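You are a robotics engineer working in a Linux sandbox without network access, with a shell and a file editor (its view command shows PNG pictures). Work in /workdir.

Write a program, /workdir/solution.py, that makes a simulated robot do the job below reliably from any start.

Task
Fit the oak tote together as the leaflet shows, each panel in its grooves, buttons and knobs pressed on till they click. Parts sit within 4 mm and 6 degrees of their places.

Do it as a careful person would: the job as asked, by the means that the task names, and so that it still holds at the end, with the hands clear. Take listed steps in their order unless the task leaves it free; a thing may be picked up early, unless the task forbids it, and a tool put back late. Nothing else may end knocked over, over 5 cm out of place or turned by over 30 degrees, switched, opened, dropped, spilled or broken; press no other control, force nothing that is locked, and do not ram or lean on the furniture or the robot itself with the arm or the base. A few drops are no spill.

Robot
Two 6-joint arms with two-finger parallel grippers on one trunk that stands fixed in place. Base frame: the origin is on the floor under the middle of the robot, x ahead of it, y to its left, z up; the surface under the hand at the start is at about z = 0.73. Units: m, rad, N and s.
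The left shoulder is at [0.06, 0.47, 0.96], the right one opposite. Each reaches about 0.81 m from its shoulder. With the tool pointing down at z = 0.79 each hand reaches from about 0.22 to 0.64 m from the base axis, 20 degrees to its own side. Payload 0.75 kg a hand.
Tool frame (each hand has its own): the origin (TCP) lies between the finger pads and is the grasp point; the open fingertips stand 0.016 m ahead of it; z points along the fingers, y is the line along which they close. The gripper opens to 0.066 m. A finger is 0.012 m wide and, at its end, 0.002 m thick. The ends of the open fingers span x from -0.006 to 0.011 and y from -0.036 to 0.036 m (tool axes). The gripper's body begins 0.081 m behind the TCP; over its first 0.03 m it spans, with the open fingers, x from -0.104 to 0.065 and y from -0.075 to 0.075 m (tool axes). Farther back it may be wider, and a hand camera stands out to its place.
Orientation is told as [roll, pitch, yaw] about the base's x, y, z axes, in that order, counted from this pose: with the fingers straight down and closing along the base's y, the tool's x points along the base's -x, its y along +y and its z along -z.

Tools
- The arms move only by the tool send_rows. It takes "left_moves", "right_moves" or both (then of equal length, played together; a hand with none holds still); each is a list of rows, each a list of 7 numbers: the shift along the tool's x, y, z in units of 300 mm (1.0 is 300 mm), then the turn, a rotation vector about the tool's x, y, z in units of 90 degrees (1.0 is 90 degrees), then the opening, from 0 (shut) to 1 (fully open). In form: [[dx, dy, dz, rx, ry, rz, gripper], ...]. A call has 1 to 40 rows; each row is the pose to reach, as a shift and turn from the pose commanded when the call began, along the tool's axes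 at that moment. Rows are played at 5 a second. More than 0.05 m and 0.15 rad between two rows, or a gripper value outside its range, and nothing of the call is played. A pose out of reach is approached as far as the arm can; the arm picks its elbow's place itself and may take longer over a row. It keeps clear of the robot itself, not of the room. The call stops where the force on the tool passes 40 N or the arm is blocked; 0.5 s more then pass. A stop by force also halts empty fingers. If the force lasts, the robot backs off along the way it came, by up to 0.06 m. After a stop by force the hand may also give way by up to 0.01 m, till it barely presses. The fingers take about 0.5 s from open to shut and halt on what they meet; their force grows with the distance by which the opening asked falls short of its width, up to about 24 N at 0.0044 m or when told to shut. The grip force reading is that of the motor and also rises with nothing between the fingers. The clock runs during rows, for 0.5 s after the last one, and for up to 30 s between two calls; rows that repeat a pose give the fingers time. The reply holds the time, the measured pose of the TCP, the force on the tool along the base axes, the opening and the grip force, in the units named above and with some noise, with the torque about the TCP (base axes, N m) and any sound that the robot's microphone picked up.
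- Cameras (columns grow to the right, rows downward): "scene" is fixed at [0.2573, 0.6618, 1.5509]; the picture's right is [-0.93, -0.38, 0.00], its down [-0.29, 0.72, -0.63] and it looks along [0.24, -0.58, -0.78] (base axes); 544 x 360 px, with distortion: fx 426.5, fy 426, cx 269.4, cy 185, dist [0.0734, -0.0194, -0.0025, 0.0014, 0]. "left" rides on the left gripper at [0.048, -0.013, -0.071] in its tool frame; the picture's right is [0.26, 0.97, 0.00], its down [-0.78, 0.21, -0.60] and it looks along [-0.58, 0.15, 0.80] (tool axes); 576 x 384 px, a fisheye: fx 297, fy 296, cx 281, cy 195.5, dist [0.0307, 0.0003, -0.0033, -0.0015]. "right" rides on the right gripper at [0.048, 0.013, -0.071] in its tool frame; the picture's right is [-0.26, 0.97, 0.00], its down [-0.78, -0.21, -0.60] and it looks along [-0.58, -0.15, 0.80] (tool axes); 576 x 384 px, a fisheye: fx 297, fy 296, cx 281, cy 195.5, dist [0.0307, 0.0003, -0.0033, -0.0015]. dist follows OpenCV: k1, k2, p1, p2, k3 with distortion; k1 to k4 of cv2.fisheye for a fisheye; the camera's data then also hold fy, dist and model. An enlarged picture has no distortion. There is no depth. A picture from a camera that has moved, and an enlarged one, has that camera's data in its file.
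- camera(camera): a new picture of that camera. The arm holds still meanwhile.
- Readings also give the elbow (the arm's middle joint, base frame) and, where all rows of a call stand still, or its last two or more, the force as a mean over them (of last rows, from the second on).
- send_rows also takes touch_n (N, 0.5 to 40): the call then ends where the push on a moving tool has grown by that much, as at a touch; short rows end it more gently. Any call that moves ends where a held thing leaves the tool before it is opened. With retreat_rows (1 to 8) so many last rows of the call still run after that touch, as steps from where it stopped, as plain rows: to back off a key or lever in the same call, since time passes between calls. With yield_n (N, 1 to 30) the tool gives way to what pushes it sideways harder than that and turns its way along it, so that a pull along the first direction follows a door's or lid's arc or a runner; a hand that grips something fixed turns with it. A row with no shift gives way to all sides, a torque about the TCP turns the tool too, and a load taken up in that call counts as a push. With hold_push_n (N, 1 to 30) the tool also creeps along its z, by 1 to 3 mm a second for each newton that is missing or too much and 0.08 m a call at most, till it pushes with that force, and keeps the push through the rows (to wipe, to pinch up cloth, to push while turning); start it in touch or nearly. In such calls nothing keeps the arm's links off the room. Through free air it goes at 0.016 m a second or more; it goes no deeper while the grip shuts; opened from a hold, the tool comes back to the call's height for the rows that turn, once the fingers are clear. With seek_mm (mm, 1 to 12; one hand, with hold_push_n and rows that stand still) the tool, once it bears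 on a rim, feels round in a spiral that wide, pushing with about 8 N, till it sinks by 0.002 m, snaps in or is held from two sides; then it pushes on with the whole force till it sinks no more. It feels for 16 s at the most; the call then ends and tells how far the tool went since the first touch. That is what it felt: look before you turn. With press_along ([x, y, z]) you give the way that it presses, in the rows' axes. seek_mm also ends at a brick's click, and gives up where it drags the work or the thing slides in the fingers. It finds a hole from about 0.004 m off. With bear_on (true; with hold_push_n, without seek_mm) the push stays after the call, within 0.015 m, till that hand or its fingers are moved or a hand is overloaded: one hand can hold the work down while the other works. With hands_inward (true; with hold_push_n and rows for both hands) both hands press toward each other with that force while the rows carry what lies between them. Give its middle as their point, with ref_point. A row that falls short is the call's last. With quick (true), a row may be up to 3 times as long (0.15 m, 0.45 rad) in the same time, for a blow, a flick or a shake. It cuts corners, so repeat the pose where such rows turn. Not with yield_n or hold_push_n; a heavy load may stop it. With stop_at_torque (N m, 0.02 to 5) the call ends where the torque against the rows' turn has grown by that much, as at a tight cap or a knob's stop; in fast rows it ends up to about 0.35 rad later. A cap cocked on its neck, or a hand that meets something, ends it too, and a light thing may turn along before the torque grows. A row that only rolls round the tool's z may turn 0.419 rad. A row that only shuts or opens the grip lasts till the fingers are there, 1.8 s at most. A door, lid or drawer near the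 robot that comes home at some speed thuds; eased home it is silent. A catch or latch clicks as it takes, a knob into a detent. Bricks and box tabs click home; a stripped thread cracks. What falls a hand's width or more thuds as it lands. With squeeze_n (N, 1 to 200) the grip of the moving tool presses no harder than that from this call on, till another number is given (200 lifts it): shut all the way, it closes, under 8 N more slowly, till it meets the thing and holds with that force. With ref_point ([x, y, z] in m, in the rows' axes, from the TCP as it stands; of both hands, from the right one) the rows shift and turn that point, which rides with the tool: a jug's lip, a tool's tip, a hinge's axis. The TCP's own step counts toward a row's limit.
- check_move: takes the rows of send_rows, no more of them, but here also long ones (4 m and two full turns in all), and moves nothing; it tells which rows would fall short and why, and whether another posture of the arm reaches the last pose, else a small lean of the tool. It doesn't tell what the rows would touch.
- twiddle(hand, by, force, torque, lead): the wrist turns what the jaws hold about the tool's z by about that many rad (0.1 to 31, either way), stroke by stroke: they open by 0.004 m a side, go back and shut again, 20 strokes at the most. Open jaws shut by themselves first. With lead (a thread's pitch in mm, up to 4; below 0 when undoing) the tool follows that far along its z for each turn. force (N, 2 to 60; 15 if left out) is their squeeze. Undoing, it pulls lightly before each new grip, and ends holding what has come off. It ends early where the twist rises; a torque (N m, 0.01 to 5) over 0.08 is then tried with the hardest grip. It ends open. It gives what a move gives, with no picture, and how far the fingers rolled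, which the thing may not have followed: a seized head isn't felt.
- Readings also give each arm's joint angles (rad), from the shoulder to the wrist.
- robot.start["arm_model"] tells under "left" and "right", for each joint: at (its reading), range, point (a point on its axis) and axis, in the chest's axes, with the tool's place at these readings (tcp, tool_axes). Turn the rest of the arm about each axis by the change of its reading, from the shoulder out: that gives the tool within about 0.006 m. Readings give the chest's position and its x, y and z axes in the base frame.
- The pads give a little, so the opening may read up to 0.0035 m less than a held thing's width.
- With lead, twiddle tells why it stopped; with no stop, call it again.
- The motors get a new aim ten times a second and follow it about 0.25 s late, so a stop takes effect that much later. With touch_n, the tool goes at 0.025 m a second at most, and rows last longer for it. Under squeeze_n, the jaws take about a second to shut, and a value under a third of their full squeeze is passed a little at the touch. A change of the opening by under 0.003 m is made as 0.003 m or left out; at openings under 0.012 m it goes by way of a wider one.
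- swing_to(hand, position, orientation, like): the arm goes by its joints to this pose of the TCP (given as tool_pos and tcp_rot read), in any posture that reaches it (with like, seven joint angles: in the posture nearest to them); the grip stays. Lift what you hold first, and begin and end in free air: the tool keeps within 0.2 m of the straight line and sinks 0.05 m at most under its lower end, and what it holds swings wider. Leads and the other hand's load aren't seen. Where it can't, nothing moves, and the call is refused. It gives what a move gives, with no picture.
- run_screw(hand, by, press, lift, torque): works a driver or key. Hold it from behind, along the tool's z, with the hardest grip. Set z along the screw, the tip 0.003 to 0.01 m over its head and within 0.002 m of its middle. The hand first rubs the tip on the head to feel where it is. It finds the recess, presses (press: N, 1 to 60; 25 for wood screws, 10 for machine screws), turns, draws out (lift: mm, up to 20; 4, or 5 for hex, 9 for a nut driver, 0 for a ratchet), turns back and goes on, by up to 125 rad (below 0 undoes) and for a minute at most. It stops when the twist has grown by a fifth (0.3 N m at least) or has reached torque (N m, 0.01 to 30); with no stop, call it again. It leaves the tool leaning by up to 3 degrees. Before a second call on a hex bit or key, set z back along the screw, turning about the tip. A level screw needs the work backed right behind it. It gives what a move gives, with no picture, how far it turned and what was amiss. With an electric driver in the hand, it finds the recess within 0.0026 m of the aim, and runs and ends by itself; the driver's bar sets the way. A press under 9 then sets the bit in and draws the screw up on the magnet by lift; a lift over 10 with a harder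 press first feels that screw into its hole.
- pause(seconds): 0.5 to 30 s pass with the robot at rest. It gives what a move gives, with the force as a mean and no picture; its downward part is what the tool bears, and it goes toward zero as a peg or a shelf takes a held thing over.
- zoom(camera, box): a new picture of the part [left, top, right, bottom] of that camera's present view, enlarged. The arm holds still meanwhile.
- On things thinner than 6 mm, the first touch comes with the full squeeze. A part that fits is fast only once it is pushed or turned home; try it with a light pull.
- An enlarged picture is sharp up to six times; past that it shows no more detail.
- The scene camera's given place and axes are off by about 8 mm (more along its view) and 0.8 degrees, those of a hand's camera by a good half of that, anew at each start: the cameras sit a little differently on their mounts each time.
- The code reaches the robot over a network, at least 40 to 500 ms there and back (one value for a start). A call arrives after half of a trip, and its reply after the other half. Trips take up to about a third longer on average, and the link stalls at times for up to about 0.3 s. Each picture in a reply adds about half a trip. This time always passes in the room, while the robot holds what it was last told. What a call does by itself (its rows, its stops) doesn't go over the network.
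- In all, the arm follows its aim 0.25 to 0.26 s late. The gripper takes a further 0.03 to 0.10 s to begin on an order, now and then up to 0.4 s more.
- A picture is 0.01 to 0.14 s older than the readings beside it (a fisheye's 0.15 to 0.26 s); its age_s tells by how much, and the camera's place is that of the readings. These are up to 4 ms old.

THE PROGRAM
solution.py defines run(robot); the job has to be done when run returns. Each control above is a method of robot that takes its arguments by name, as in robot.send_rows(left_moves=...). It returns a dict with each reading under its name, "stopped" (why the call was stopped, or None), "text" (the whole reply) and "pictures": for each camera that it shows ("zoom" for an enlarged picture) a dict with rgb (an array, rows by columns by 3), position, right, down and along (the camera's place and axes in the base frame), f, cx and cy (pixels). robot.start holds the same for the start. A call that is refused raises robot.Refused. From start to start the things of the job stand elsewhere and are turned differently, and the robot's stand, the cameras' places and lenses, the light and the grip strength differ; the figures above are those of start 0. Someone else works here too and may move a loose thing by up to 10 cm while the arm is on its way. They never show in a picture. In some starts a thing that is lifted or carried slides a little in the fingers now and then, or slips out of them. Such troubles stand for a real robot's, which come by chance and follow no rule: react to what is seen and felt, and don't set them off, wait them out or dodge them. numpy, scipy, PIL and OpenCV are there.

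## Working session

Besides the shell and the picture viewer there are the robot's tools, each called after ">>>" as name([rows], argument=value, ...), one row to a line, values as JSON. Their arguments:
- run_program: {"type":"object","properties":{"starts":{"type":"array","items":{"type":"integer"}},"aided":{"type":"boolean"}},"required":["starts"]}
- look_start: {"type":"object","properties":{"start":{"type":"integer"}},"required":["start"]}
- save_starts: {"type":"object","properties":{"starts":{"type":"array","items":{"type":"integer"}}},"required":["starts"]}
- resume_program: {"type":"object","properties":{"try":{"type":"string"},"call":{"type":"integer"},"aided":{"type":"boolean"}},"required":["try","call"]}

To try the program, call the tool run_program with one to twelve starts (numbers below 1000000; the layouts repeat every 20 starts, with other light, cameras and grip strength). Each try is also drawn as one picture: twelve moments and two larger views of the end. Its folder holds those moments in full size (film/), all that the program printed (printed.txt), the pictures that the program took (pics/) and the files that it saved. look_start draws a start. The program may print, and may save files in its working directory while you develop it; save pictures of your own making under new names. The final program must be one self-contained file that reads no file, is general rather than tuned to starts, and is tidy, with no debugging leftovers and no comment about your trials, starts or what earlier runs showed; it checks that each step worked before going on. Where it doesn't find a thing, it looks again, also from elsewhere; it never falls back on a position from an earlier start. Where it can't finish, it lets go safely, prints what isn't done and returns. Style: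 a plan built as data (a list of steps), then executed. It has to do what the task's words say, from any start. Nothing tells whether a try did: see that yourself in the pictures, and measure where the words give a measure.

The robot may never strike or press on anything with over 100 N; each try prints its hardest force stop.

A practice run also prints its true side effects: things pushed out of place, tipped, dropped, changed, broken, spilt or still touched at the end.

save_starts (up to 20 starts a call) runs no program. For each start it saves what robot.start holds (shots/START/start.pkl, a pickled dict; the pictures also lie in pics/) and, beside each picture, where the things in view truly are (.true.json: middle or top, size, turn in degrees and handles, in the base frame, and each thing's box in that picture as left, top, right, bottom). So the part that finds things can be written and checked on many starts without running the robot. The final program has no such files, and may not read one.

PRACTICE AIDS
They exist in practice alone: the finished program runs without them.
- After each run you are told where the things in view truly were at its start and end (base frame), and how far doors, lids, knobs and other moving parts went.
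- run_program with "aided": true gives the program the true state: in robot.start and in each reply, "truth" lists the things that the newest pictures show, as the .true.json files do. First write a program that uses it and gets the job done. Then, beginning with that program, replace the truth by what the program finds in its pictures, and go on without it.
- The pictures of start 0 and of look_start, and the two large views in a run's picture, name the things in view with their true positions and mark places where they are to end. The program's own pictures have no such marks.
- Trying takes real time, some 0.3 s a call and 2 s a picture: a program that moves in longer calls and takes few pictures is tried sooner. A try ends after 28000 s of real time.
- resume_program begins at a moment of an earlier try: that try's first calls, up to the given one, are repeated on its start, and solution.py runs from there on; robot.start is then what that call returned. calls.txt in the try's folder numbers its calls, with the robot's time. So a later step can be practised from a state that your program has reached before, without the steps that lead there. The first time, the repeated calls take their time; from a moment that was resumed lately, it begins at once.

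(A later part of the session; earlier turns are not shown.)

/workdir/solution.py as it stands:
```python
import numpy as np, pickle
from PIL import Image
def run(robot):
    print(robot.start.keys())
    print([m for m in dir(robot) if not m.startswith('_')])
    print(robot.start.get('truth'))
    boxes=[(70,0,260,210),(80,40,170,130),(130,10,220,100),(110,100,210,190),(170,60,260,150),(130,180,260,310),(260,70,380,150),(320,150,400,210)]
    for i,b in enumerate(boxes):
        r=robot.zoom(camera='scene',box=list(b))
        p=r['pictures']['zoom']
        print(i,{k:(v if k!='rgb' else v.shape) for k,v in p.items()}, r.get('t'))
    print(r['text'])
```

View /workdir/tmp/a.png

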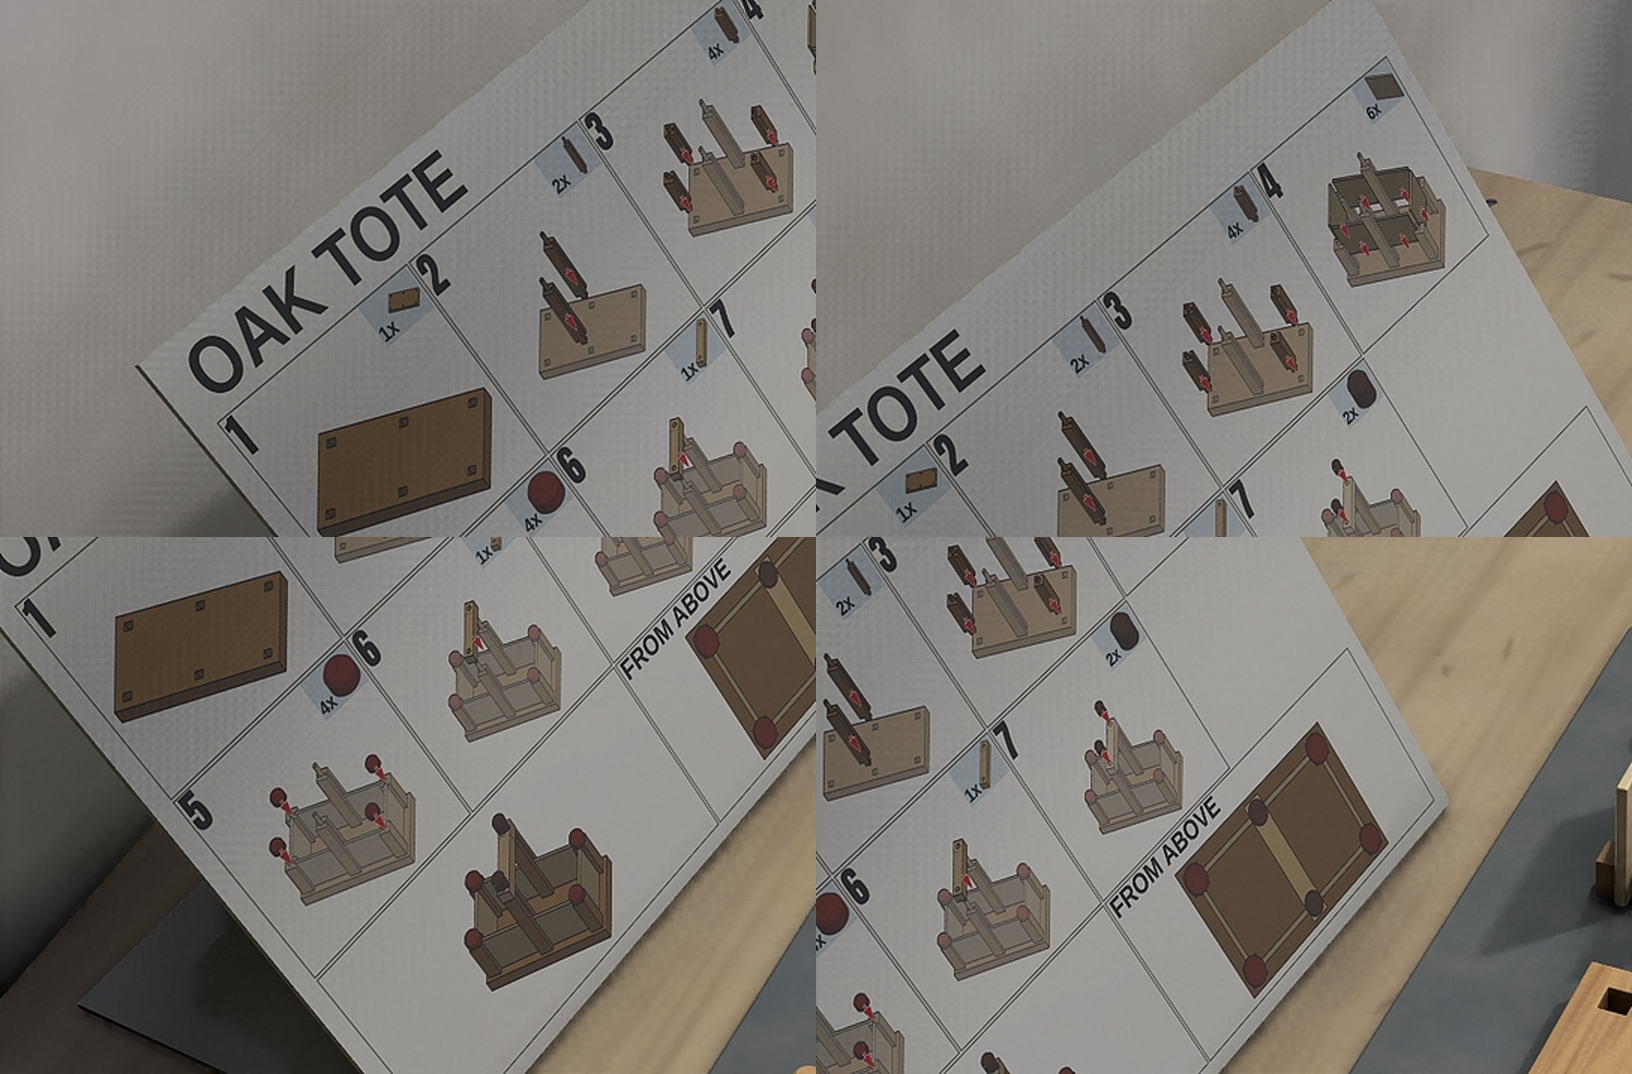

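View /workdir/tmp/b.png

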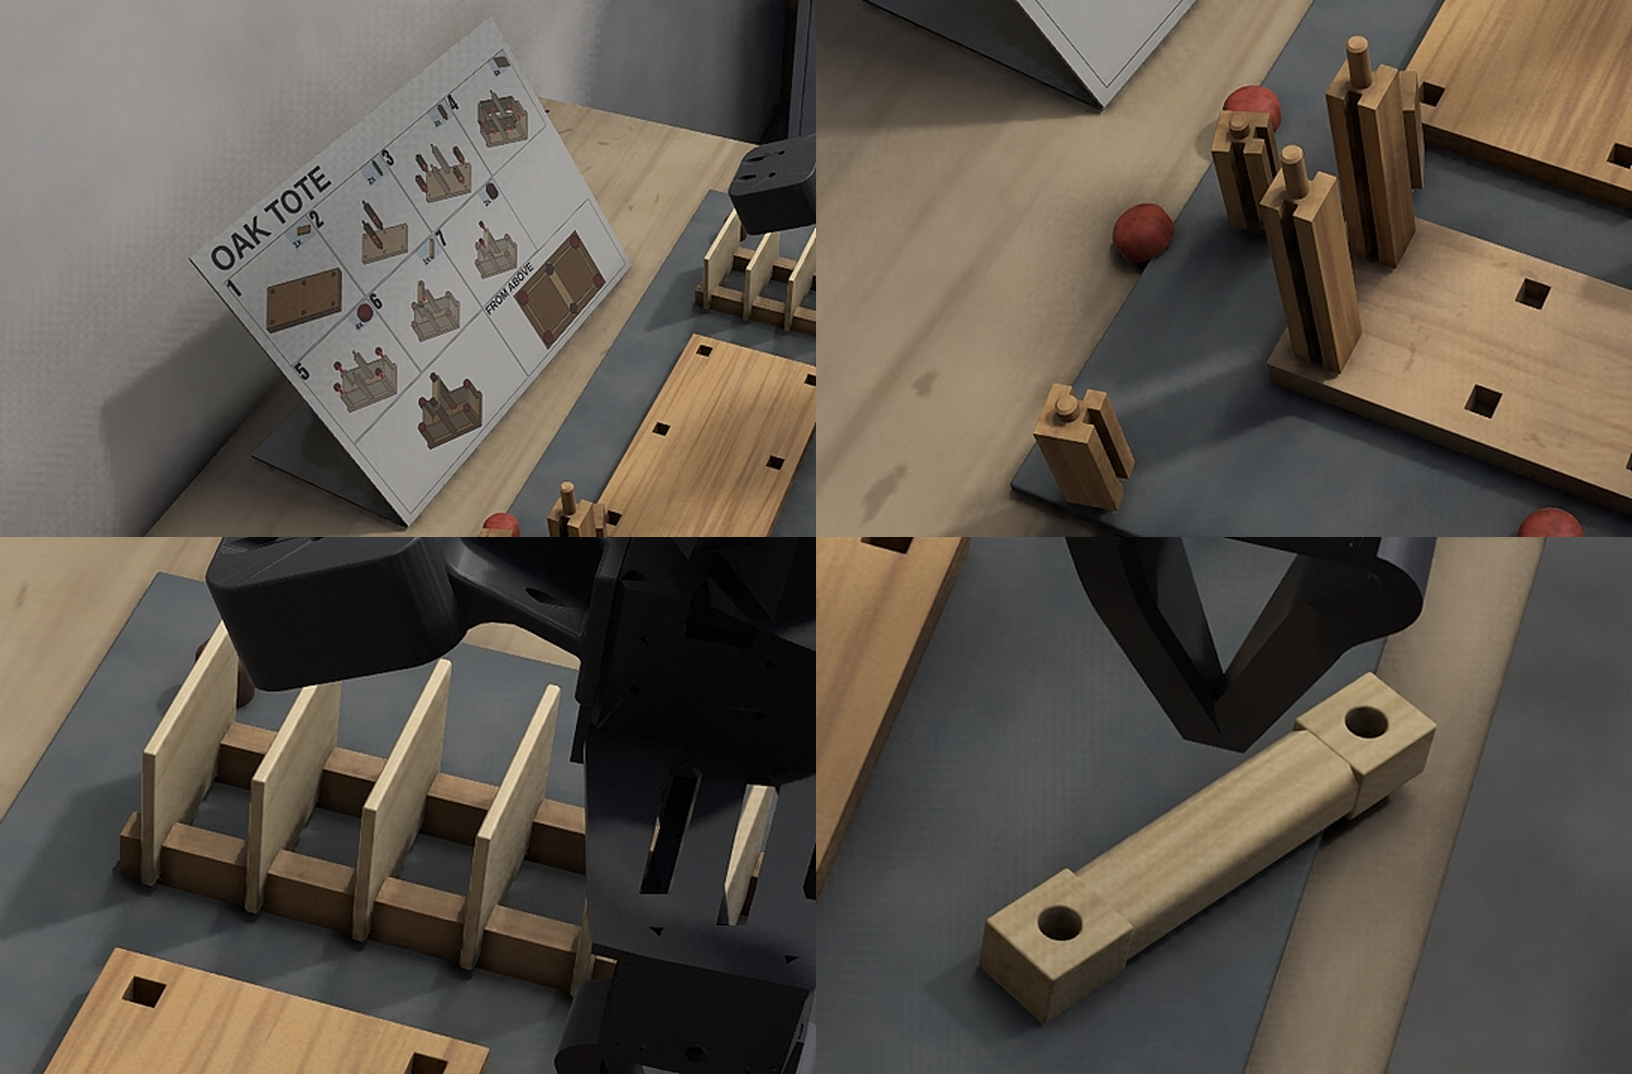

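```bash
cd /workdir; python3 -c "
import cv2,numpy as np
r=[]
for s in (0,3,16):
    r.append(np.hstack([cv2.resize(cv2.imread(f'shots/{s}/pics/000_{c}.png'),None,fx=1.3,fy=1.3,interpolation=cv2.INTER_CUBIC) for c in ('left','right')]))
cv2.imwrite('tmp/a.png',np.vstack(r))
import pickle
for s in range(20):
    d=pickle.load(open(f'shots/{s}/start.pkl','rb'))
    p=d['pictures']
    print(s,p['scene']['position'],p['scene']['f'],p['scene']['rgb'].shape,'|',p['left']['f'],p['left']['cx'],p['left']['cy'],p['left']['dist'],p['left']['rgb'].shape,d['left_tool_pos'],d['right_tool_pos'],d['arm_model']['left']['point'][1],d['chest position'])
"
```

```text
0 [0.2573 0.6618 1.5509] 426.5 (360, 544, 3) | 297.0 281.0 195.5 [ 0.0307  0.0003 -0.0033 -0.0015] (384, 576, 3) [0.2946, 0.1964, 1.0917] [0.2841, -0.0463, 1.0472] [0.06, 0.47, 0.0] [0.0001, -0.0, 0.9601]
1 [0.205 0.588 1.678] 360.8 (360, 544, 3) | 297.0 281.0 195.5 [ 0.0307  0.0003 -0.0033 -0.0015] (384, 576, 3) [0.3718, 0.2558, 1.0376] [0.3451, -0.073, 1.0304] [0.06, 0.47, 0.0] [-0.0, -0.0, 0.9601]
2 [-0.3044  0.756   1.6585] 483.7 (360, 544, 3) | 297.0 281.0 195.5 [ 0.0307  0.0003 -0.0033 -0.0015] (384, 576, 3) [0.3498, 0.0397, 1.0097] [0.366, -0.3494, 0.9913] [0.06, 0.47, 0.0] [-0.0, -0.0001, 0.9599]
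3 [ 0.2461 -0.8666  1.3782] 451.1 (360, 544, 3) | 297.0 281.0 195.5 [ 0.0307  0.0003 -0.0033 -0.0015] (384, 576, 3) [0.3493, 0.0406, 0.9617] [0.4042, -0.2924, 1.0673] [0.06, 0.47, 0.0] [0.0, 0.0001, 0.96]
4 [0.2843 0.5976 1.6267] 385.5 (360, 544, 3) | 297.0 281.0 195.5 [ 0.0307  0.0003 -0.0033 -0.0015] (384, 576, 3) [0.3033, 0.1822, 1.0937] [0.3307, -0.1225, 1.0344] [0.06, 0.47, 0.0] [0.0001, 0.0, 0.9601]
5 [0.3656 0.5589 1.6108] 327.3 (360, 544, 3) | 297.0 281.0 195.5 [ 0.0307  0.0003 -0.0033 -0.0015] (384, 576, 3) [0.3246, 0.1385, 1.0026] [0.2626, -0.1207, 1.0799] [0.06, 0.47, 0.0] [0.0001, -0.0, 0.96]
6 [ 0.2105 -0.8402  1.3803] 347.9 (360, 544, 3) | 297.0 281.0 195.5 [ 0.0307  0.0003 -0.0033 -0.0015] (384, 576, 3) [0.2645, 0.1171, 1.0669] [0.2736, -0.091, 1.0802] [0.06, 0.47, 0.0] [0.0001, -0.0001, 0.96]
7 [ 0.0125 -0.9528  2.2135] 483.7 (360, 544, 3) | 297.0 281.0 195.5 [ 0.0307  0.0003 -0.0033 -0.0015] (384, 576, 3) [0.3154, 0.1585, 1.0721] [0.3419, -0.0849, 1.0067] [0.06, 0.47, 0.0] [0.0002, 0.0001, 0.96]
8 [-0.0548 -0.6801  1.9451] 446.2 (360, 544, 3) | 297.0 281.0 195.5 [ 0.0307  0.0003 -0.0033 -0.0015] (384, 576, 3) [0.3825, 0.1657, 0.9876] [0.3653, -0.2017, 1.025] [0.06, 0.47, 0.0] [-0.0, 0.0, 0.9599]
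9 [-0.0623 -0.8217  2.2834] 483.7 (360, 544, 3) | 297.0 281.0 195.5 [ 0.0307  0.0003 -0.0033 -0.0015] (384, 576, 3) [0.4389, 0.2691, 1.0005] [0.3384, -0.0983, 0.9842] [0.06, 0.47, 0.0] [0.0001, 0.0001, 0.9598]
10 [0.2539 0.6571 1.4791] 391.8 (360, 544, 3) | 297.0 281.0 195.5 [ 0.0307  0.0003 -0.0033 -0.0015] (384, 576, 3) [0.3189, 0.1521, 1.0486] [0.3202, -0.147, 1.0526] [0.06, 0.47, 0.0] [0.0, 0.0001, 0.96]
11 [-0.2825  0.5723  1.8464] 483.7 (360, 544, 3) | 297.0 281.0 195.5 [ 0.0307  0.0003 -0.0033 -0.0015] (384, 576, 3) [0.3232, 0.1427, 1.0547] [0.3303, -0.1233, 1.0114] [0.06, 0.47, 0.0] [-0.0001, -0.0001, 0.96]
12 [0.3967 0.7065 1.4996] 328.6 (360, 544, 3) | 297.0 281.0 195.5 [ 0.0307  0.0003 -0.0033 -0.0015] (384, 576, 3) [0.302, 0.1834, 1.0846] [0.2814, -0.0623, 1.0482] [0.06, 0.47, 0.0] [0.0001, 0.0, 0.96]
13 [ 0.2203 -0.467   1.6651] 329.4 (360, 544, 3) | 297.0 281.0 195.5 [ 0.0307  0.0003 -0.0033 -0.0015] (384, 576, 3) [0.3815, 0.3855, 1.0277] [0.3442, -0.0721, 0.962] [0.06, 0.47, 0.0] [-0.0002, -0.0, 0.96]
14 [-0.0122 -0.5587  1.9739] 483.7 (360, 544, 3) | 297.0 281.0 195.5 [ 0.0307  0.0003 -0.0033 -0.0015] (384, 576, 3) [0.2679, 0.7675, 1.0511] [0.2816, -0.0629, 1.049] [0.06, 0.47, 0.0] [0.0001, 0.0, 0.96]
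15 [-0.463  -0.7326  2.1267] 483.7 (360, 544, 3) | 297.0 281.0 195.5 [ 0.0307  0.0003 -0.0033 -0.0015] (384, 576, 3) [0.3791, 0.1728, 0.9862] [0.3377, -0.1021, 1.0379] [0.06, 0.47, 0.0] [0.0001, -0.0001, 0.9601]
16 [-0.1552  0.5791  1.6579] 432.8 (360, 544, 3) | 297.0 281.0 195.5 [ 0.0307  0.0003 -0.0033 -0.0015] (384, 576, 3) [0.2615, 0.6438, 1.0649] [0.3073, -0.1734, 1.0631] [0.06, 0.47, 0.0] [-0.0001, 0.0001, 0.9601]
17 [-0.0941 -0.3939  1.9378] 483.7 (360, 544, 3) | 297.0 281.0 195.5 [ 0.0307  0.0003 -0.0033 -0.0015] (384, 576, 3) [0.4195, 0.2284, 0.9965] [0.397, -0.1257, 0.9625] [0.06, 0.47, 0.0] [-0.0001, -0.0001, 0.9601]
18 [0.368  0.4352 1.5684] 374.8 (360, 544, 3) | 297.0 281.0 195.5 [ 0.0307  0.0003 -0.0033 -0.0015] (384, 576, 3) [0.3396, 0.0938, 1.008] [0.3423, -0.2393, 1.0549] [0.06, 0.47, 0.0] [-0.0001, -0.0001, 0.9599]
19 [ 0.1686 -0.8139  1.3816] 375.2 (360, 544, 3) | 297.0 281.0 195.5 [ 0.0307  0.0003 -0.0033 -0.0015] (384, 576, 3) [0.4147, 0.2758, 1.034] [0.3454, -0.0688, 0.9619] [0.06, 0.47, 0.0] [0.0001, -0.0, 0.96]
```

View /workdir/tmp/a.png

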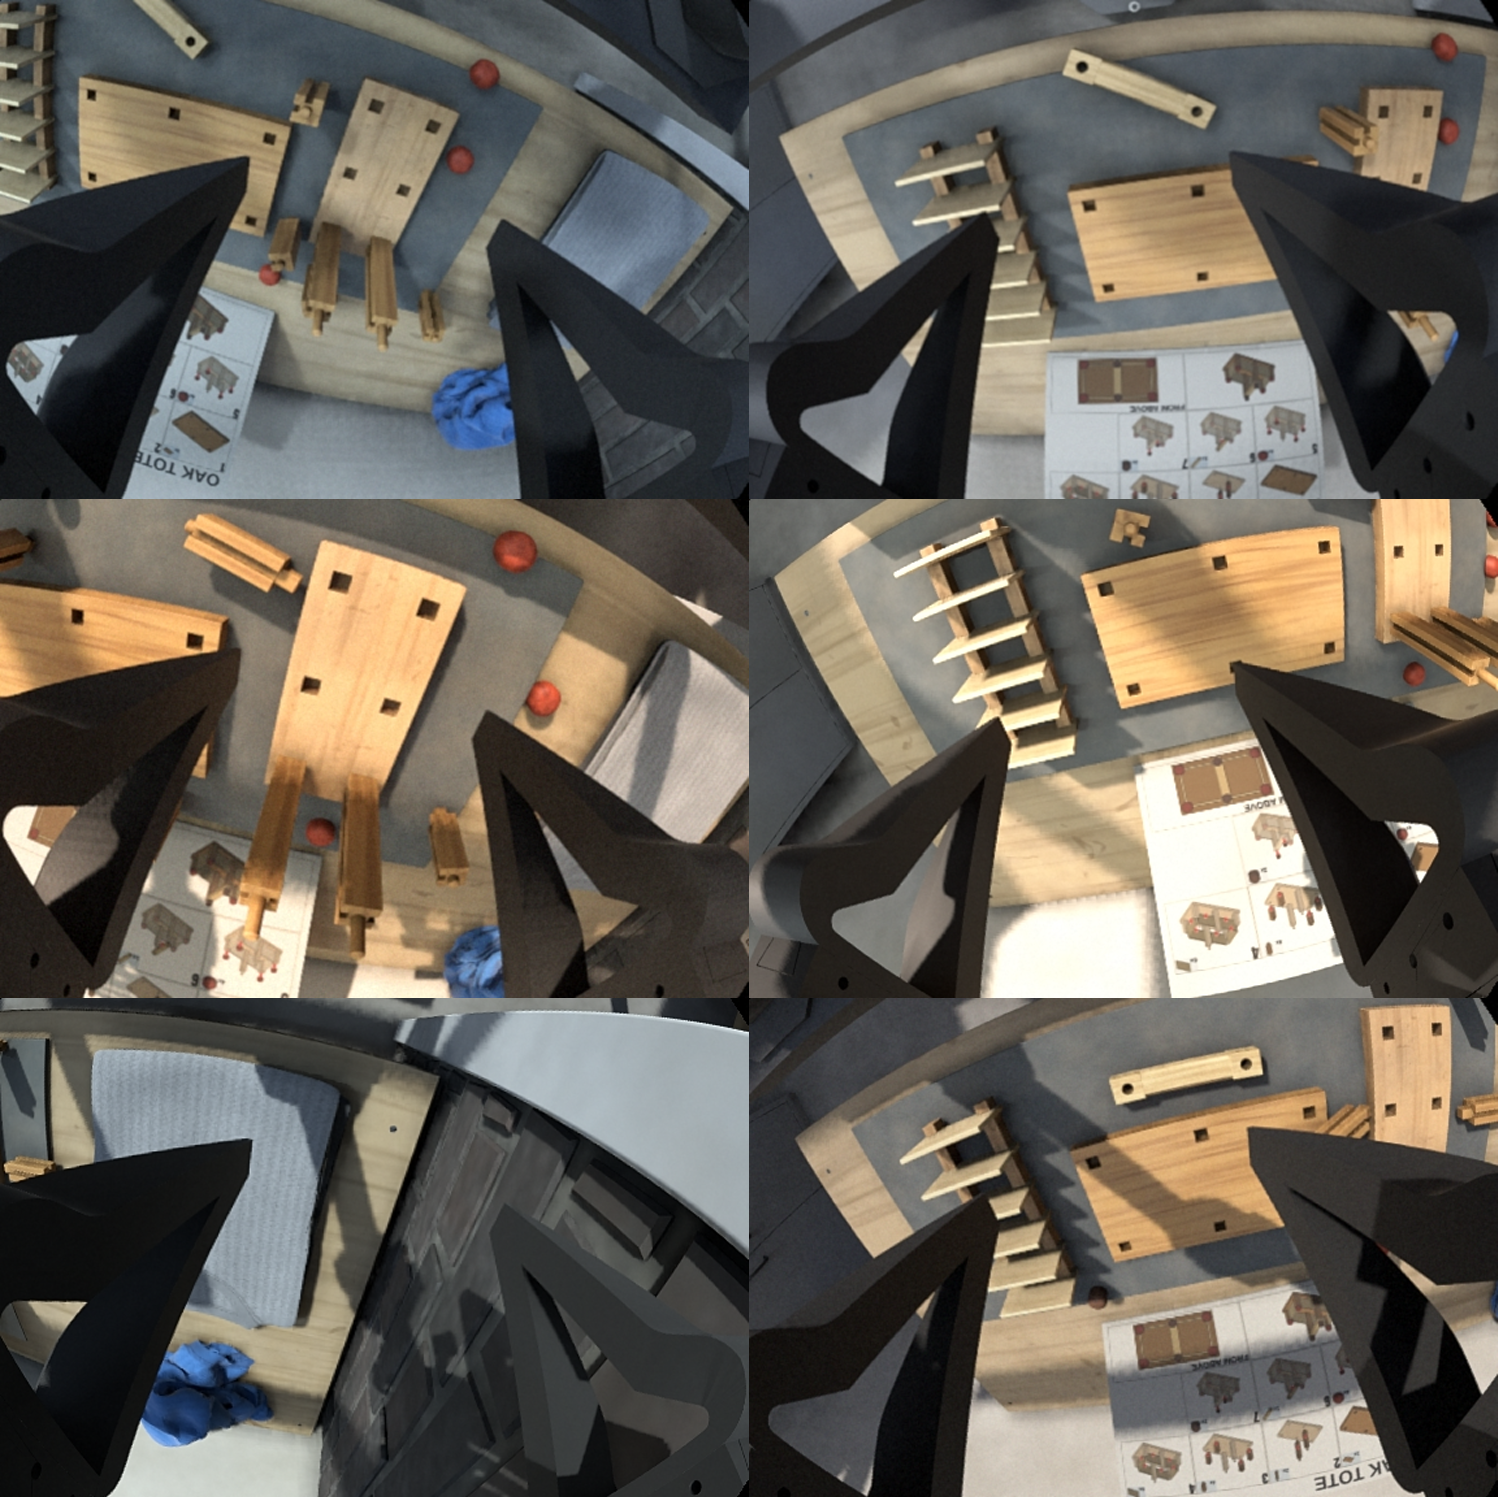

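```bash
mkdir -p /workdir/src && cd /workdir && cat > src/a_geom.py <<'EOF'
import math
import time

import cv2
import numpy as np
from scipy import ndimage
from scipy.spatial.transform import Rotation

# --------------------------------------------------------------------------------------
# Poses (4 x 4 matrices, metres) and cameras
# --------------------------------------------------------------------------------------
EX, EY, EZ = np.eye(3)
DEG = math.pi / 180
TOOL_DOWN = np.diag([-1.0, 1.0, -1.0])


def unit(v):
    v = np.asarray(v, float)
    return v / (np.linalg.norm(v, axis=-1, keepdims=True) + 1e-12)


def norm(v):
    return float(np.linalg.norm(v))


def wrap(angle, period=2 * math.pi):
    return (angle + period / 2) % period - period / 2


def rot(vec):
    return cv2.Rodrigues(np.asarray(vec, float).reshape(3, 1))[0]


def rotvec(R):
    return Rotation.from_matrix(R[:3, :3]).as_rotvec()


def pose(R=None, p=(0, 0, 0)):
    T = np.eye(4)
    if R is not None:
        T[:3, :3] = R[:3, :3]
    T[:3, 3] = p
    return T


def shift(x=0.0, y=0.0, z=0.0):
    return pose(None, (x, y, z))


def upright(p, yaw=0.0):
    return pose(rot(EZ * yaw), p)


def moved(T, d):
    return pose(T, T[:3, 3] + d)


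def inv(T):
    return pose(T[:3, :3].T, -T[:3, :3].T @ T[:3, 3])


def apply(T, pts):
    return np.asarray(pts, float) @ T[:3, :3].T + T[:3, 3]


def twist(v):
    """Pose of a small shift v[:3] and turn v[3:]."""
    return pose(rot(v[3:]), v[:3])


def untwist(T):
    return np.r_[T[:3, 3], rotvec(T)]


def yaw_of(T):
    return math.atan2(T[1, 0], T[0, 0])


def turn_between(A, B):
    return math.acos(min(1.0, max(-1.0, (np.sum(A[:3, :3] * B[:3, :3]) - 1) / 2)))


def blend(A, B, s):
    return pose(A[:3, :3] @ rot(s * rotvec(A[:3, :3].T @ B[:3, :3])), (1 - s) * A[:3, 3] + s * B[:3, 3])


def axes_from(z, y):
    """Rotation with the given z axis and a y axis as near to y as it can be."""
    z = unit(z)
    y = unit(y - z * np.dot(y, z))
    return np.column_stack([np.cross(y, z), y, z])


def skews(v):
    S = np.zeros(v.shape[:-1] + (3, 3))
    S[..., 0, 1], S[..., 0, 2], S[..., 1, 2] = -v[..., 2], v[..., 1], -v[..., 0]
    return S - np.swapaxes(S, -1, -2)


class Picture:
    """One picture with its lens; `told` is the camera's pose as the robot gives it."""

    def __init__(self, data):
        self.rgb = np.ascontiguousarray(data["rgb"])
        self.h, self.w = self.rgb.shape[:2]
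        self.f = np.array([data["f"], data.get("fy", data["f"])], float)
        self.c = np.array([data["cx"], data["cy"]], float)
        self.model = data.get("model") if "dist" in data else None
        self.dist = np.array(data.get("dist", []), float)
        U, _, Vt = np.linalg.svd(np.column_stack([data["right"], data["down"], data["along"]]))
        self.told = pose(U @ Vt, data["position"])
        self.T = self.told.copy()

    def pixels(self, P):
        """Pixels of points given in the camera's frame."""
        P = np.asarray(P, float)
        if self.model == "fisheye":
            r = np.hypot(P[..., 0], P[..., 1]) + 1e-12
            t = np.minimum(np.arctan2(r, P[..., 2]), 1.6)
            t2, k = t * t, self.dist
            xy = P[..., :2] * (t * (1 + t2 * (k[0] + t2 * (k[1] + t2 * (k[2] + t2 * k[3])))) / r)[..., None]
        else:
            xy = P[..., :2] / np.maximum(P[..., 2:], 1e-4)
            if self.model:
                x, y, k = np.clip(xy[..., 0], -1.3, 1.3), np.clip(xy[..., 1], -1.3, 1.3), self.dist
                r2 = x * x + y * y
                g = 1 + r2 * (k[0] + r2 * (k[1] + r2 * k[4]))
                xy = np.stack([x * g + 2 * k[2] * x * y + k[3] * (r2 + 2 * x * x),
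                               y * g + k[2] * (r2 + 2 * y * y) + 2 * k[3] * x * y], -1)
        return xy * self.f + self.c

    def rays(self, uv):
        """Unit directions, in the camera's frame, of pixels."""
        goal = (np.asarray(uv, float) - self.c) / self.f
        if self.model == "fisheye":
            d = np.linalg.norm(goal, axis=-1) + 1e-12
            t, k = d.copy(), self.dist
            for _ in range(8):
                t2 = t * t
                t = d / (1 + t2 * (k[0] + t2 * (k[1] + t2 * (k[2] + t2 * k[3]))))
            return np.concatenate([goal * (np.sin(t) / d)[..., None], np.cos(t)[..., None]], -1)
        P = np.concatenate([goal, np.ones(goal.shape[:-1] + (1,))], -1)
        for _ in range(6 if self.model else 0):
            P[..., :2] += goal - (self.pixels(P) - self.c) / self.f
        return unit(P)

    def project(self, pts):
        return self.pixels(apply(inv(self.T), pts))

    def on_level(self, uv, z):
        """Where the rays of these pixels meet the level plane at height z."""
        d = self.rays(uv) @ self.T[:3, :3].T
        return self.T[:3, 3] + d * ((z - self.T[2, 3]) / np.minimum(d[..., 2:], -1e-3))

    def inside(self, uv, margin=0):
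        return ((uv[..., 0] >= margin) & (uv[..., 0] <= self.w - 1 - margin)
                & (uv[..., 1] >= margin) & (uv[..., 1] <= self.h - 1 - margin))
EOF
cat > t1.py <<'EOF'
import sys; sys.path.insert(0,'src')
from a_geom import *
import pickle
np.set_printoptions(precision=4,suppress=True)
d=pickle.load(open('shots/0/start.pkl','rb'))
p=Picture(d['pictures']['scene'])
for n,uv,z in [('holes',[(842,414),(967,447),(792,504),(924,543),(736,607),(875,652)],0.755),('base',[(829,395),(997,438),(888,680)],0.755),('stand',[(812,752),(924,791),(774,830),(892,874)],0.757),('standc',[(965,778),(917,912),(617,798)],0.757),('mat',[(431,893),(848,228)],0.739),('leaf',[(497,617),(756,315)],0.73),('tall',[(683,571),(638,652)],0.928),('bar',[(1024,580),(1128,511)],0.759)]:
    print(n); print(p.on_level((np.array(uv)+.5)/3-.5,z))
# top views of all starts
ims=[]
for s in range(20):
    d=pickle.load(open(f'shots/{s}/start.pkl','rb'))
    p=Picture(d['pictures']['scene'])
    import json
    T=json.load(open(f'shots/{s}/pics/000_scene.true.json'))['things']
    t=[x['centre'] for x in T if x['name']=='tall post'][0]
    x=np.arange(0.8,0.2,-0.002)+t[0]-0.52; y=np.arange(0.55,-0.45,-0.002)+t[1]-0.225
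    X,Y=np.meshgrid(x,y,indexing='ij')
    uv=p.project(np.stack([X,Y,X*0+0.75],-1)).astype(np.float32)
    im=cv2.remap(p.rgb,uv[...,0],uv[...,1],cv2.INTER_CUBIC)[...,::-1].copy()
    cv2.putText(im,str(s),(5,20),0,0.7,(0,255,255),2)
    ims.append(im)
cv2.imwrite('tmp/a.png',np.vstack([np.hstack(ims[i:i+4]) for i in range(0,20,4)]))
EOF
python3 t1.py
```

```text
holes
[[ 0.5342 -0.0912  0.755 ]
 [ 0.4206 -0.0943  0.755 ]
 [ 0.5343  0.022   0.755 ]
 [ 0.4198  0.0204  0.755 ]
 [ 0.5335  0.1362  0.755 ]
 [ 0.4192  0.1351  0.755 ]]
base
[[ 0.5535 -0.1089  0.755 ]
 [ 0.4001 -0.1141  0.755 ]
 [ 0.4015  0.1551  0.755 ]]
stand
[[0.4302 0.234  0.757 ]
 [0.3468 0.2331 0.757 ]
 [0.4312 0.2997 0.757 ]
 [0.3465 0.2992 0.757 ]]
standc
[[0.3237 0.2126 0.757 ]
 [0.3226 0.3178 0.757 ]
 [0.5411 0.3183 0.757 ]]
mat
[[ 0.6292  0.4195  0.739 ]
 [ 0.6313 -0.357   0.739 ]]
leaf
[[ 0.7129  0.2002  0.73  ]
 [ 0.6691 -0.2089  0.73  ]]
tall
[[0.5152 0.2376 0.928 ]
 [0.5132 0.3025 0.928 ]]
bar
[[ 0.3345  0.0297  0.759 ]
 [ 0.2767 -0.0708  0.759 ]]
```

View /workdir/tmp/a.png

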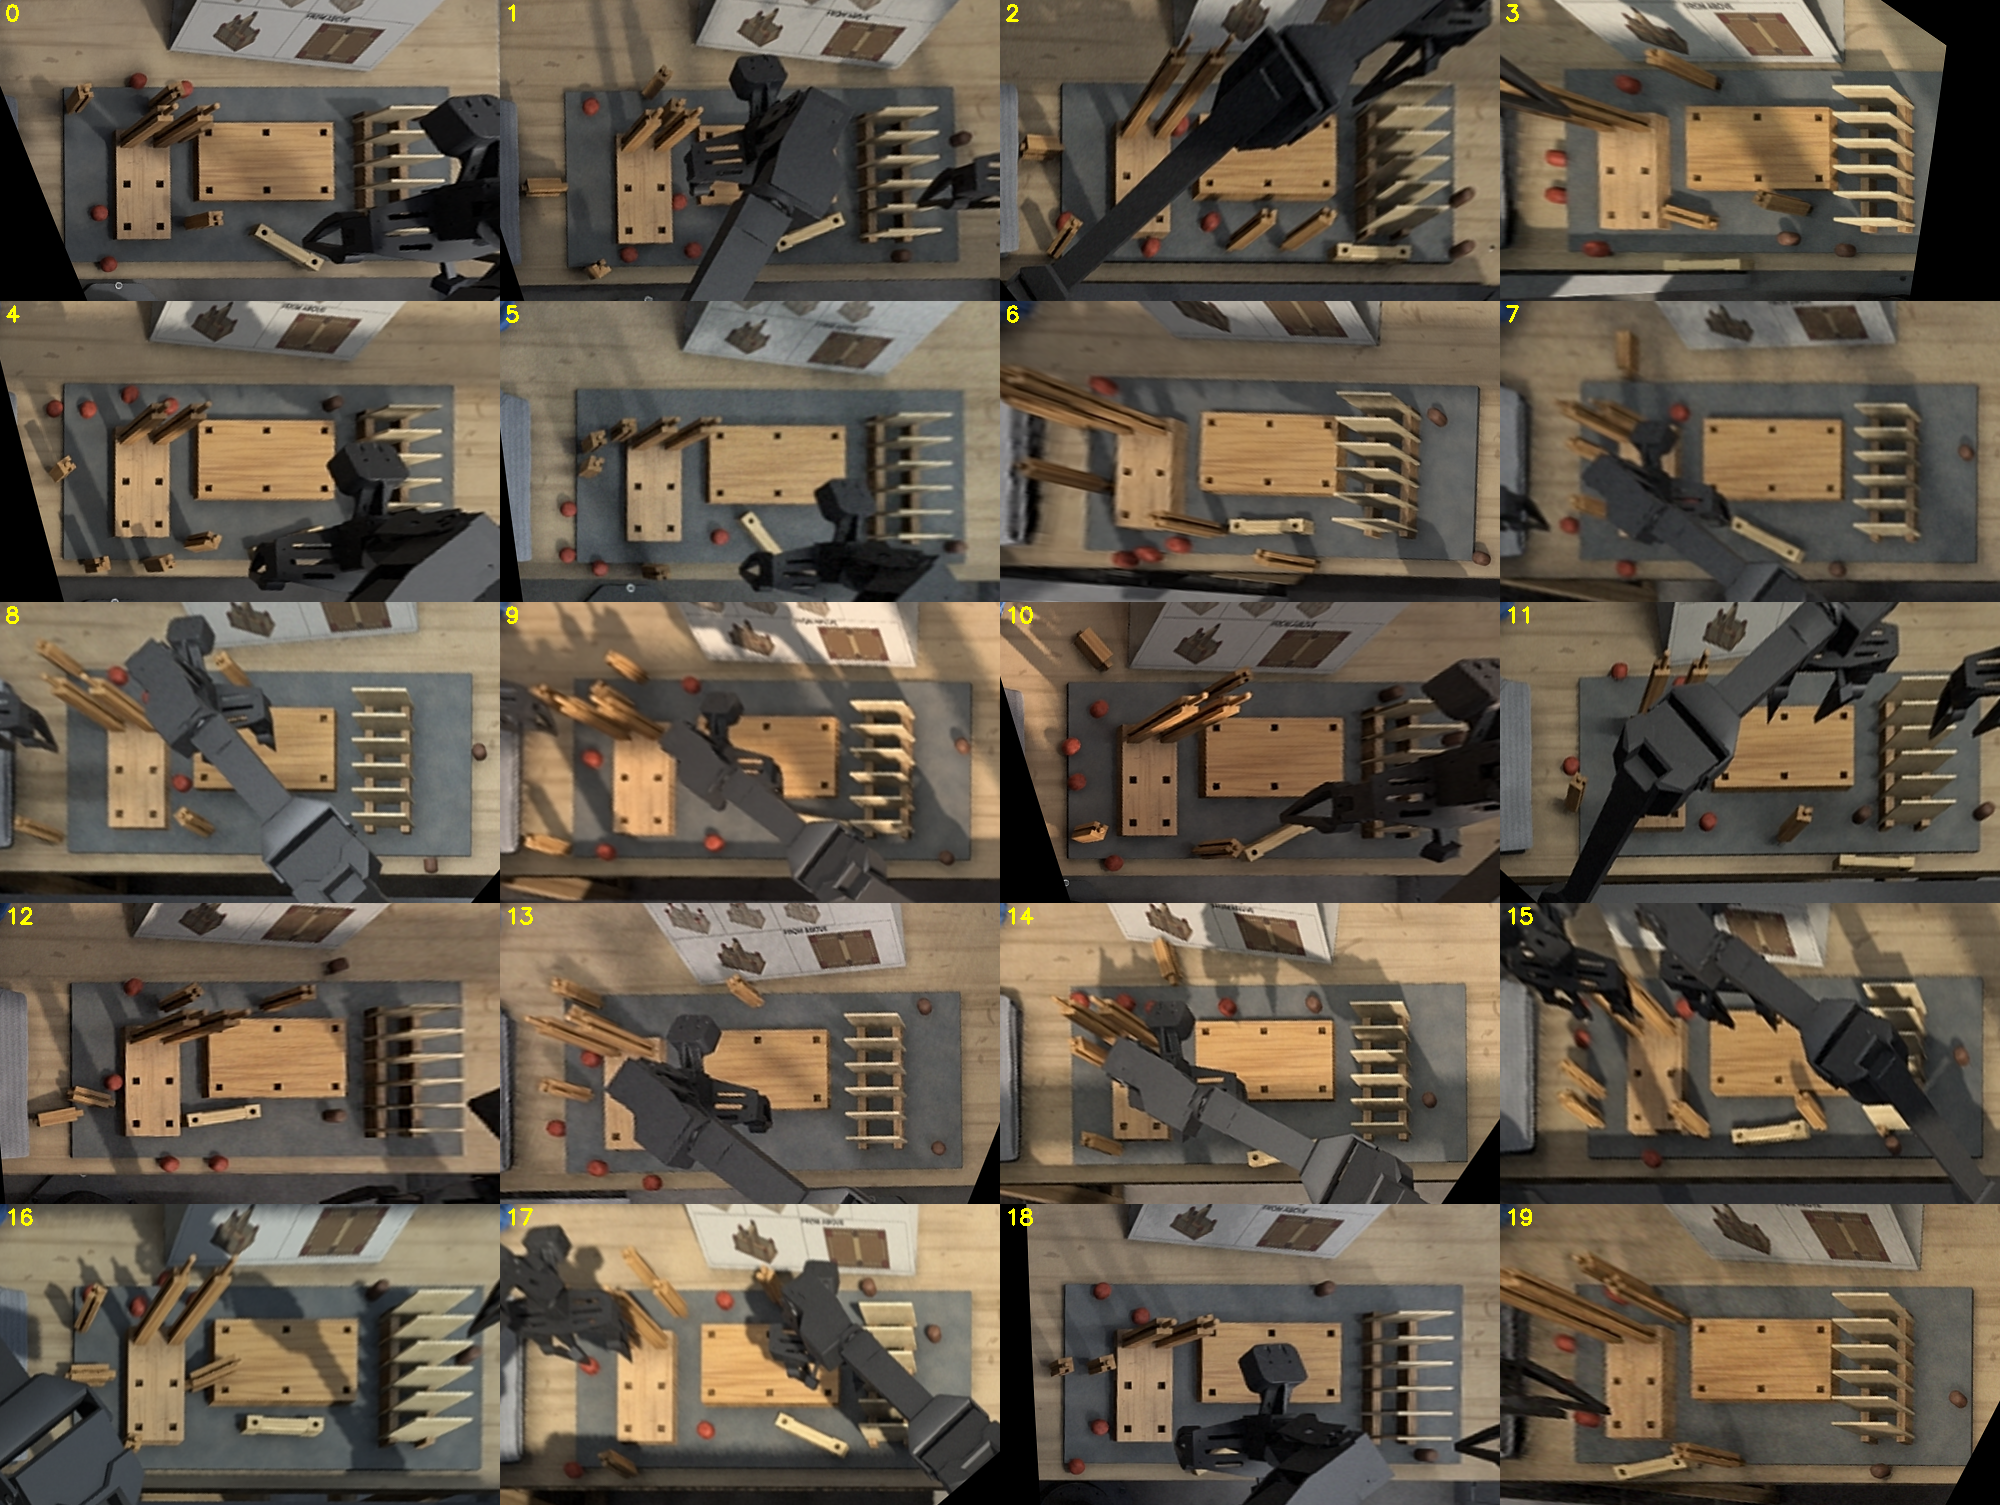

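```bash
cd /workdir && cat > src/b_kin.py <<'EOF'


# --------------------------------------------------------------------------------------
# Kinematics of one arm: waist, shoulder, elbow and a ball wrist
# --------------------------------------------------------------------------------------
class Chain:
    def __init__(self, model, chest):
        keep = [0, 1, 3, 4, 5, 6]
        self.at = np.array(model["at"])[keep]
        self.range = np.array(model["range"])[keep]
        self.points = np.array(model["point"])[keep] + chest
        self.axes = unit(np.array(model["axis"])[keep])
        self.shoulder = self.points[1]
        upper, fore = self.points[2] - self.points[1], self.points[4] - self.points[2]
        self.upper, self.fore = norm(upper), norm(fore)
        self.hand = norm(np.array(model["tcp"]) + chest - self.points[4])
        self.crank = math.asin(np.dot(np.cross(EZ, unit(upper)), self.axes[1])) - self.at[1]
        self.sense = float(np.sign(self.axes[0][2]))

    def frames(self, q):
        """Points on the six axes, the axes, and the tool's pose."""
        R0 = rot(EZ * self.sense * q[0])
        R1 = R0 @ rot(EY * (q[1] + self.crank))
        R2 = R0 @ rot(EY * (q[1] + q[2]))
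        R3 = R2 @ rot(-EZ * q[3])
        R4 = R3 @ rot(EY * q[4])
        R5 = R4 @ rot(EZ * self.sense * q[5])
        elbow = self.shoulder + R1[:, 2] * self.upper
        wrist = elbow + R2[:, 2] * self.fore
        points = np.array([self.shoulder, self.shoulder, elbow, wrist, wrist, wrist])
        axes = np.array([EZ * self.sense, R0[:, 1], R0[:, 1], -R2[:, 2], R3[:, 1], R4[:, 2] * self.sense])
        return points, axes, pose(R5, wrist + R5[:, 2] * self.hand)
EOF
cat > t1.py <<'EOF'
import pickle
exec(open('src/a_geom.py').read()+open('src/b_kin.py').read())
np.set_printoptions(precision=4,suppress=True)
for s in (0,14):
  d=pickle.load(open(f'shots/{s}/start.pkl','rb'))
  for h in ('left','right'):
    m=d['arm_model'][h]
    c=Chain(m,np.array(d['chest position']))
    P,A,T=c.frames(c.at)
    print(h,c.upper,c.fore,c.hand,c.crank,c.at); print(A-c.axes); print(T[:3,:3].T-np.array(m['tool_axes']),T[:3,3]-d[h+'_tool_pos'])
EOF
python3 t1.py
```

```text
left 0.3058258491363998 0.29998003266884277 0.1997211556145217 0.19591438295718336 [0.8624 0.0188 1.4436 0.0002 1.6944 0.8608]
[[-0.     -0.     -0.    ]
 [ 0.0001 -0.0001  0.    ]
 [ 0.0001 -0.0001  0.    ]
 [ 0.0001  0.0001  0.0001]
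 [ 0.0001 -0.0001 -0.0001]
 [ 0.0001 -0.     -0.    ]]
[[ 0.0001  0.0008  0.0009]
 [ 0.0008  0.      0.0001]
 [-0.0009  0.      0.    ]] [-0.0001 -0.0001 -0.    ]
right 0.305848508252043 0.3000164828805244 0.19972385936587544 0.1960058475870769 [ 1.0847  0.4561  0.9681 -0.0009  1.7328  1.0795]
[[ 0.      0.      0.    ]
 [-0.     -0.      0.    ]
 [-0.     -0.      0.    ]
 [-0.9243 -1.7494 -0.2921]
 [-0.0001 -0.0003  0.0017]
 [-0.0013  0.0009 -0.    ]]
[[ 0.     -0.001   0.0022]
 [-0.001  -0.      0.001 ]
 [-0.0021  0.0009  0.    ]] [-0.0002  0.0002  0.0001]
left 0.3058864822119474 0.30001208308999827 0.19968194710589138 0.19592588657880525 [-0.9603  0.0302  1.565  -0.0009  1.5752 -0.9573]
[[-0. -0. -0.]
 [-0. -0.  0.]
 [-0. -0.  0.]
 [-0.  0.  0.]
 [-0. -0. -0.]
 [ 0. -0. -0.]]
[[ 0.0001  0.0007  0.0008]
 [ 0.0007  0.     -0.    ]
 [-0.0008  0.      0.    ]] [ 0.     -0.0002  0.0001]
right 0.30582249753737856 0.2999937499348945 0.19972333363931213 0.19598425341265058 [1.0722 0.3876 1.0713 0.0009 1.6984 1.0669]
[[ 0.      0.      0.    ]
 [ 0.      0.      0.    ]
 [ 0.      0.      0.    ]
 [-0.9504 -1.7455 -0.2233]
 [ 0.0001  0.0002 -0.0018]
 [ 0.0015 -0.0008 -0.    ]]
[[ 0.     -0.0007 -0.0007]
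 [-0.0007 -0.     -0.0008]
 [ 0.0007 -0.0008  0.    ]] [ 0.0003 -0.0001 -0.    ]
```

```bash
cd /workdir && python3 - <<'EOF'
s=open('src/b_kin.py').read()
s=s.replace("R3 = R2 @ rot(-EZ * q[3])","R3 = R2 @ rot(EZ * self.sense * q[3])").replace("R0[:, 1], -R2[:, 2], R3","R0[:, 1], R2[:, 2] * self.sense, R3")
s+='''
    def solve(self, T, near=None, flip=False):
        """Joint angles for a tool pose (None if out of reach), and the room left to the nearest limit."""
        w = T[:3, 3] - self.hand * T[:3, 2] - self.shoulder
        d = norm(w)
        a, b = self.upper, self.fore
        if d >= a + b - 1e-4 or d < 0.17:
            return None, min(a + b - d, d - 0.17) * 10 - 0.01
        bend = math.pi - math.acos((a * a + b * b - d * d) / (2 * a * b))
        lean = math.atan2(math.hypot(w[0], w[1]), w[2]) - math.acos((a * a + d * d - b * b) / (2 * a * d))
        heading = math.atan2(w[1], w[0])
        M = (rot(EZ * heading) @ rot(EY * (lean + bend))).T @ T[:3, :3]
        pitch = math.acos(min(1.0, max(-1.0, M[2, 2])))
        first, last = math.atan2(M[1, 2], M[0, 2]), math.atan2(M[2, 1], -M[2, 0])
        ways = [(first, pitch, last), (wrap(first + math.pi), -pitch, wrap(last + math.pi))]
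        ways = [np.array([heading * self.sense, lean - self.crank, bend + self.crank,
                          u * self.sense, v, x * self.sense]) for u, v, x in ways]
        q = ways[flip] if near is None else min(ways, key=lambda q: np.abs(q - near).sum())
        return q, min(float(np.min(np.minimum(q - self.range[:, 0], self.range[:, 1] - q))), bend - 0.1)
'''
open('src/b_kin.py','w').write(s)
EOF
cat > x1.py <<'EOF'
import pickle
LOG=[]
def rd(r,h):
    return pose(Rotation.from_euler('xyz',r[h+'_tcp_rot']).as_matrix()@TOOL_DOWN,r[h+'_tool_pos'])
class A:
    def __init__(s,robot,h):
        s.r=robot;s.h=h;s.cmd=rd(robot.start,h);s.now=s.cmd.copy();s.grip=1.0
        s.ch=Chain(robot.start['arm_model'][h],np.array(robot.start['chest position']))
    def go(s,T,step=0.03,ang=0.12,hold=0,**kw):
        n=max(1,int(math.ceil(max(norm(T[:3,3]-s.cmd[:3,3])/step,turn_between(T,s.cmd)/ang))))
        rows=[]
        for i in list(range(1,n+1))+[n]*hold:
            v=untwist(inv(s.cmd)@blend(s.cmd,T,i/n))
            rows.append(list(v[:3]/0.3)+list(v[3:]/(math.pi/2))+[s.grip])
        r=s.r.send_rows(**{s.h+'_moves':rows},**kw)
        s.cmd=T.copy(); s.now=rd(r,s.h); s.last=r
        LOG.append(('move',s.h,T.copy(),{k:v for k,v in r.items() if k!='pictures'}))
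        print(s.h,'t',r['t'],'err mm',np.round((s.now[:3,3]-T[:3,3])*1000,1),'deg',np.round(rotvec(s.now[:3,:3]@T[:3,:3].T)/DEG,2),'F',r[s.h+'_contact_force'],r['stopped'],list(r.get('pictures',{})))
        return r
    def pic(s,box=None):
        r=s.r.camera(camera=s.h) if box is None else s.r.zoom(camera=s.h,box=list(box))
        LOG.append(('pic',s.h,box,r)); return r
def P(x,y,z,yaw=0,tilt=0,side=0):
    return pose(rot(EZ*yaw*DEG)@rot(-EY*tilt*DEG)@rot(EX*side*DEG)@TOOL_DOWN,(x,y,z))
EOF
cat > x2.py <<'EOF'
def run(robot):
    L,R=A(robot,'left'),A(robot,'right')
    t0=time.time()
    LOG.append(('start',None,None,robot.start))
    r=L.go(P(.3,.35,1.05)); print(r['text'])
    for p in [(.45,-.05,1.0,0,0),(.45,-.05,.9,0,0),(.45,-.05,.9,45,0),(.45,-.08,.9,90,0),(.45,-.05,.92,90,30),(.48,-.05,.92,45,30),(.48,-.08,.92,0,30),(.5,-.1,.88,0,50),(.42,-.12,.9,-45,0),(.42,-.12,.95,-90,0),(.42,-.12,.95,0,0,30),(.45,-.05,.9,0,0)]:
        print(p,R.ch.solve(P(*p)))
        R.go(P(*p),hold=1); r=R.pic()
    print(r['text'], r.keys())
    r=R.pic((140,0,440,200)); print(r['text'],{k:v for k,v in r['pictures']['zoom'].items() if k!='rgb'})
    r=R.pic((0,0,576,384)); print(r['text'],{k:v for k,v in r['pictures']['zoom'].items() if k!='rgb'})
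    r=R.pic((0,0,144,96)); print(r['text'],{k:v for k,v in r['pictures']['zoom'].items() if k!='rgb'})
    for d in [(1,0,0),(2,0,0),(3,0,0),(4,0,0),(6,0,0),(4,0,0),(2,0,0),(0,0,0),(-2,0,0),(-4,0,0),(0,0,0),(0,2,0),(0,4,0),(0,6,0),(0,2,0),(0,-2,0),(0,0,0),(0,0,2),(0,0,4),(0,0,8),(0,0,4),(0,0,0),(0,0,-4)]:
        print(d,end=' ');R.go(moved(P(.45,-.05,.9),np.array(d)*1e-3))
    for g in (0.5,0.0,1.0):
        R.grip=g; r=R.go(R.cmd,hold=2); print(r['right_finger_gap'],r['right_grip_force']); R.pic()
    R.go(P(.3,-.35,1.05))
    for p in [(.42,.08,1.0,0,0),(.42,.08,.93,-45,0),(.42,.08,.93,-90,0),(.42,.05,.93,-90,30),(.45,.05,.95,-45,30),(.42,.08,1.0,0,30),(.4,.25,1.0,0,0),(.3,.35,1.05,0,0)]:
        print(p,L.ch.solve(P(*p)))
        L.go(P(*p),hold=1); r=L.pic()
    pickle.dump(LOG,open('log.pkl','wb'))
    print('real',time.time()-t0)
EOF
cat src/a_geom.py src/b_kin.py x1.py x2.py > solution.py
```

```text
(no output)
```

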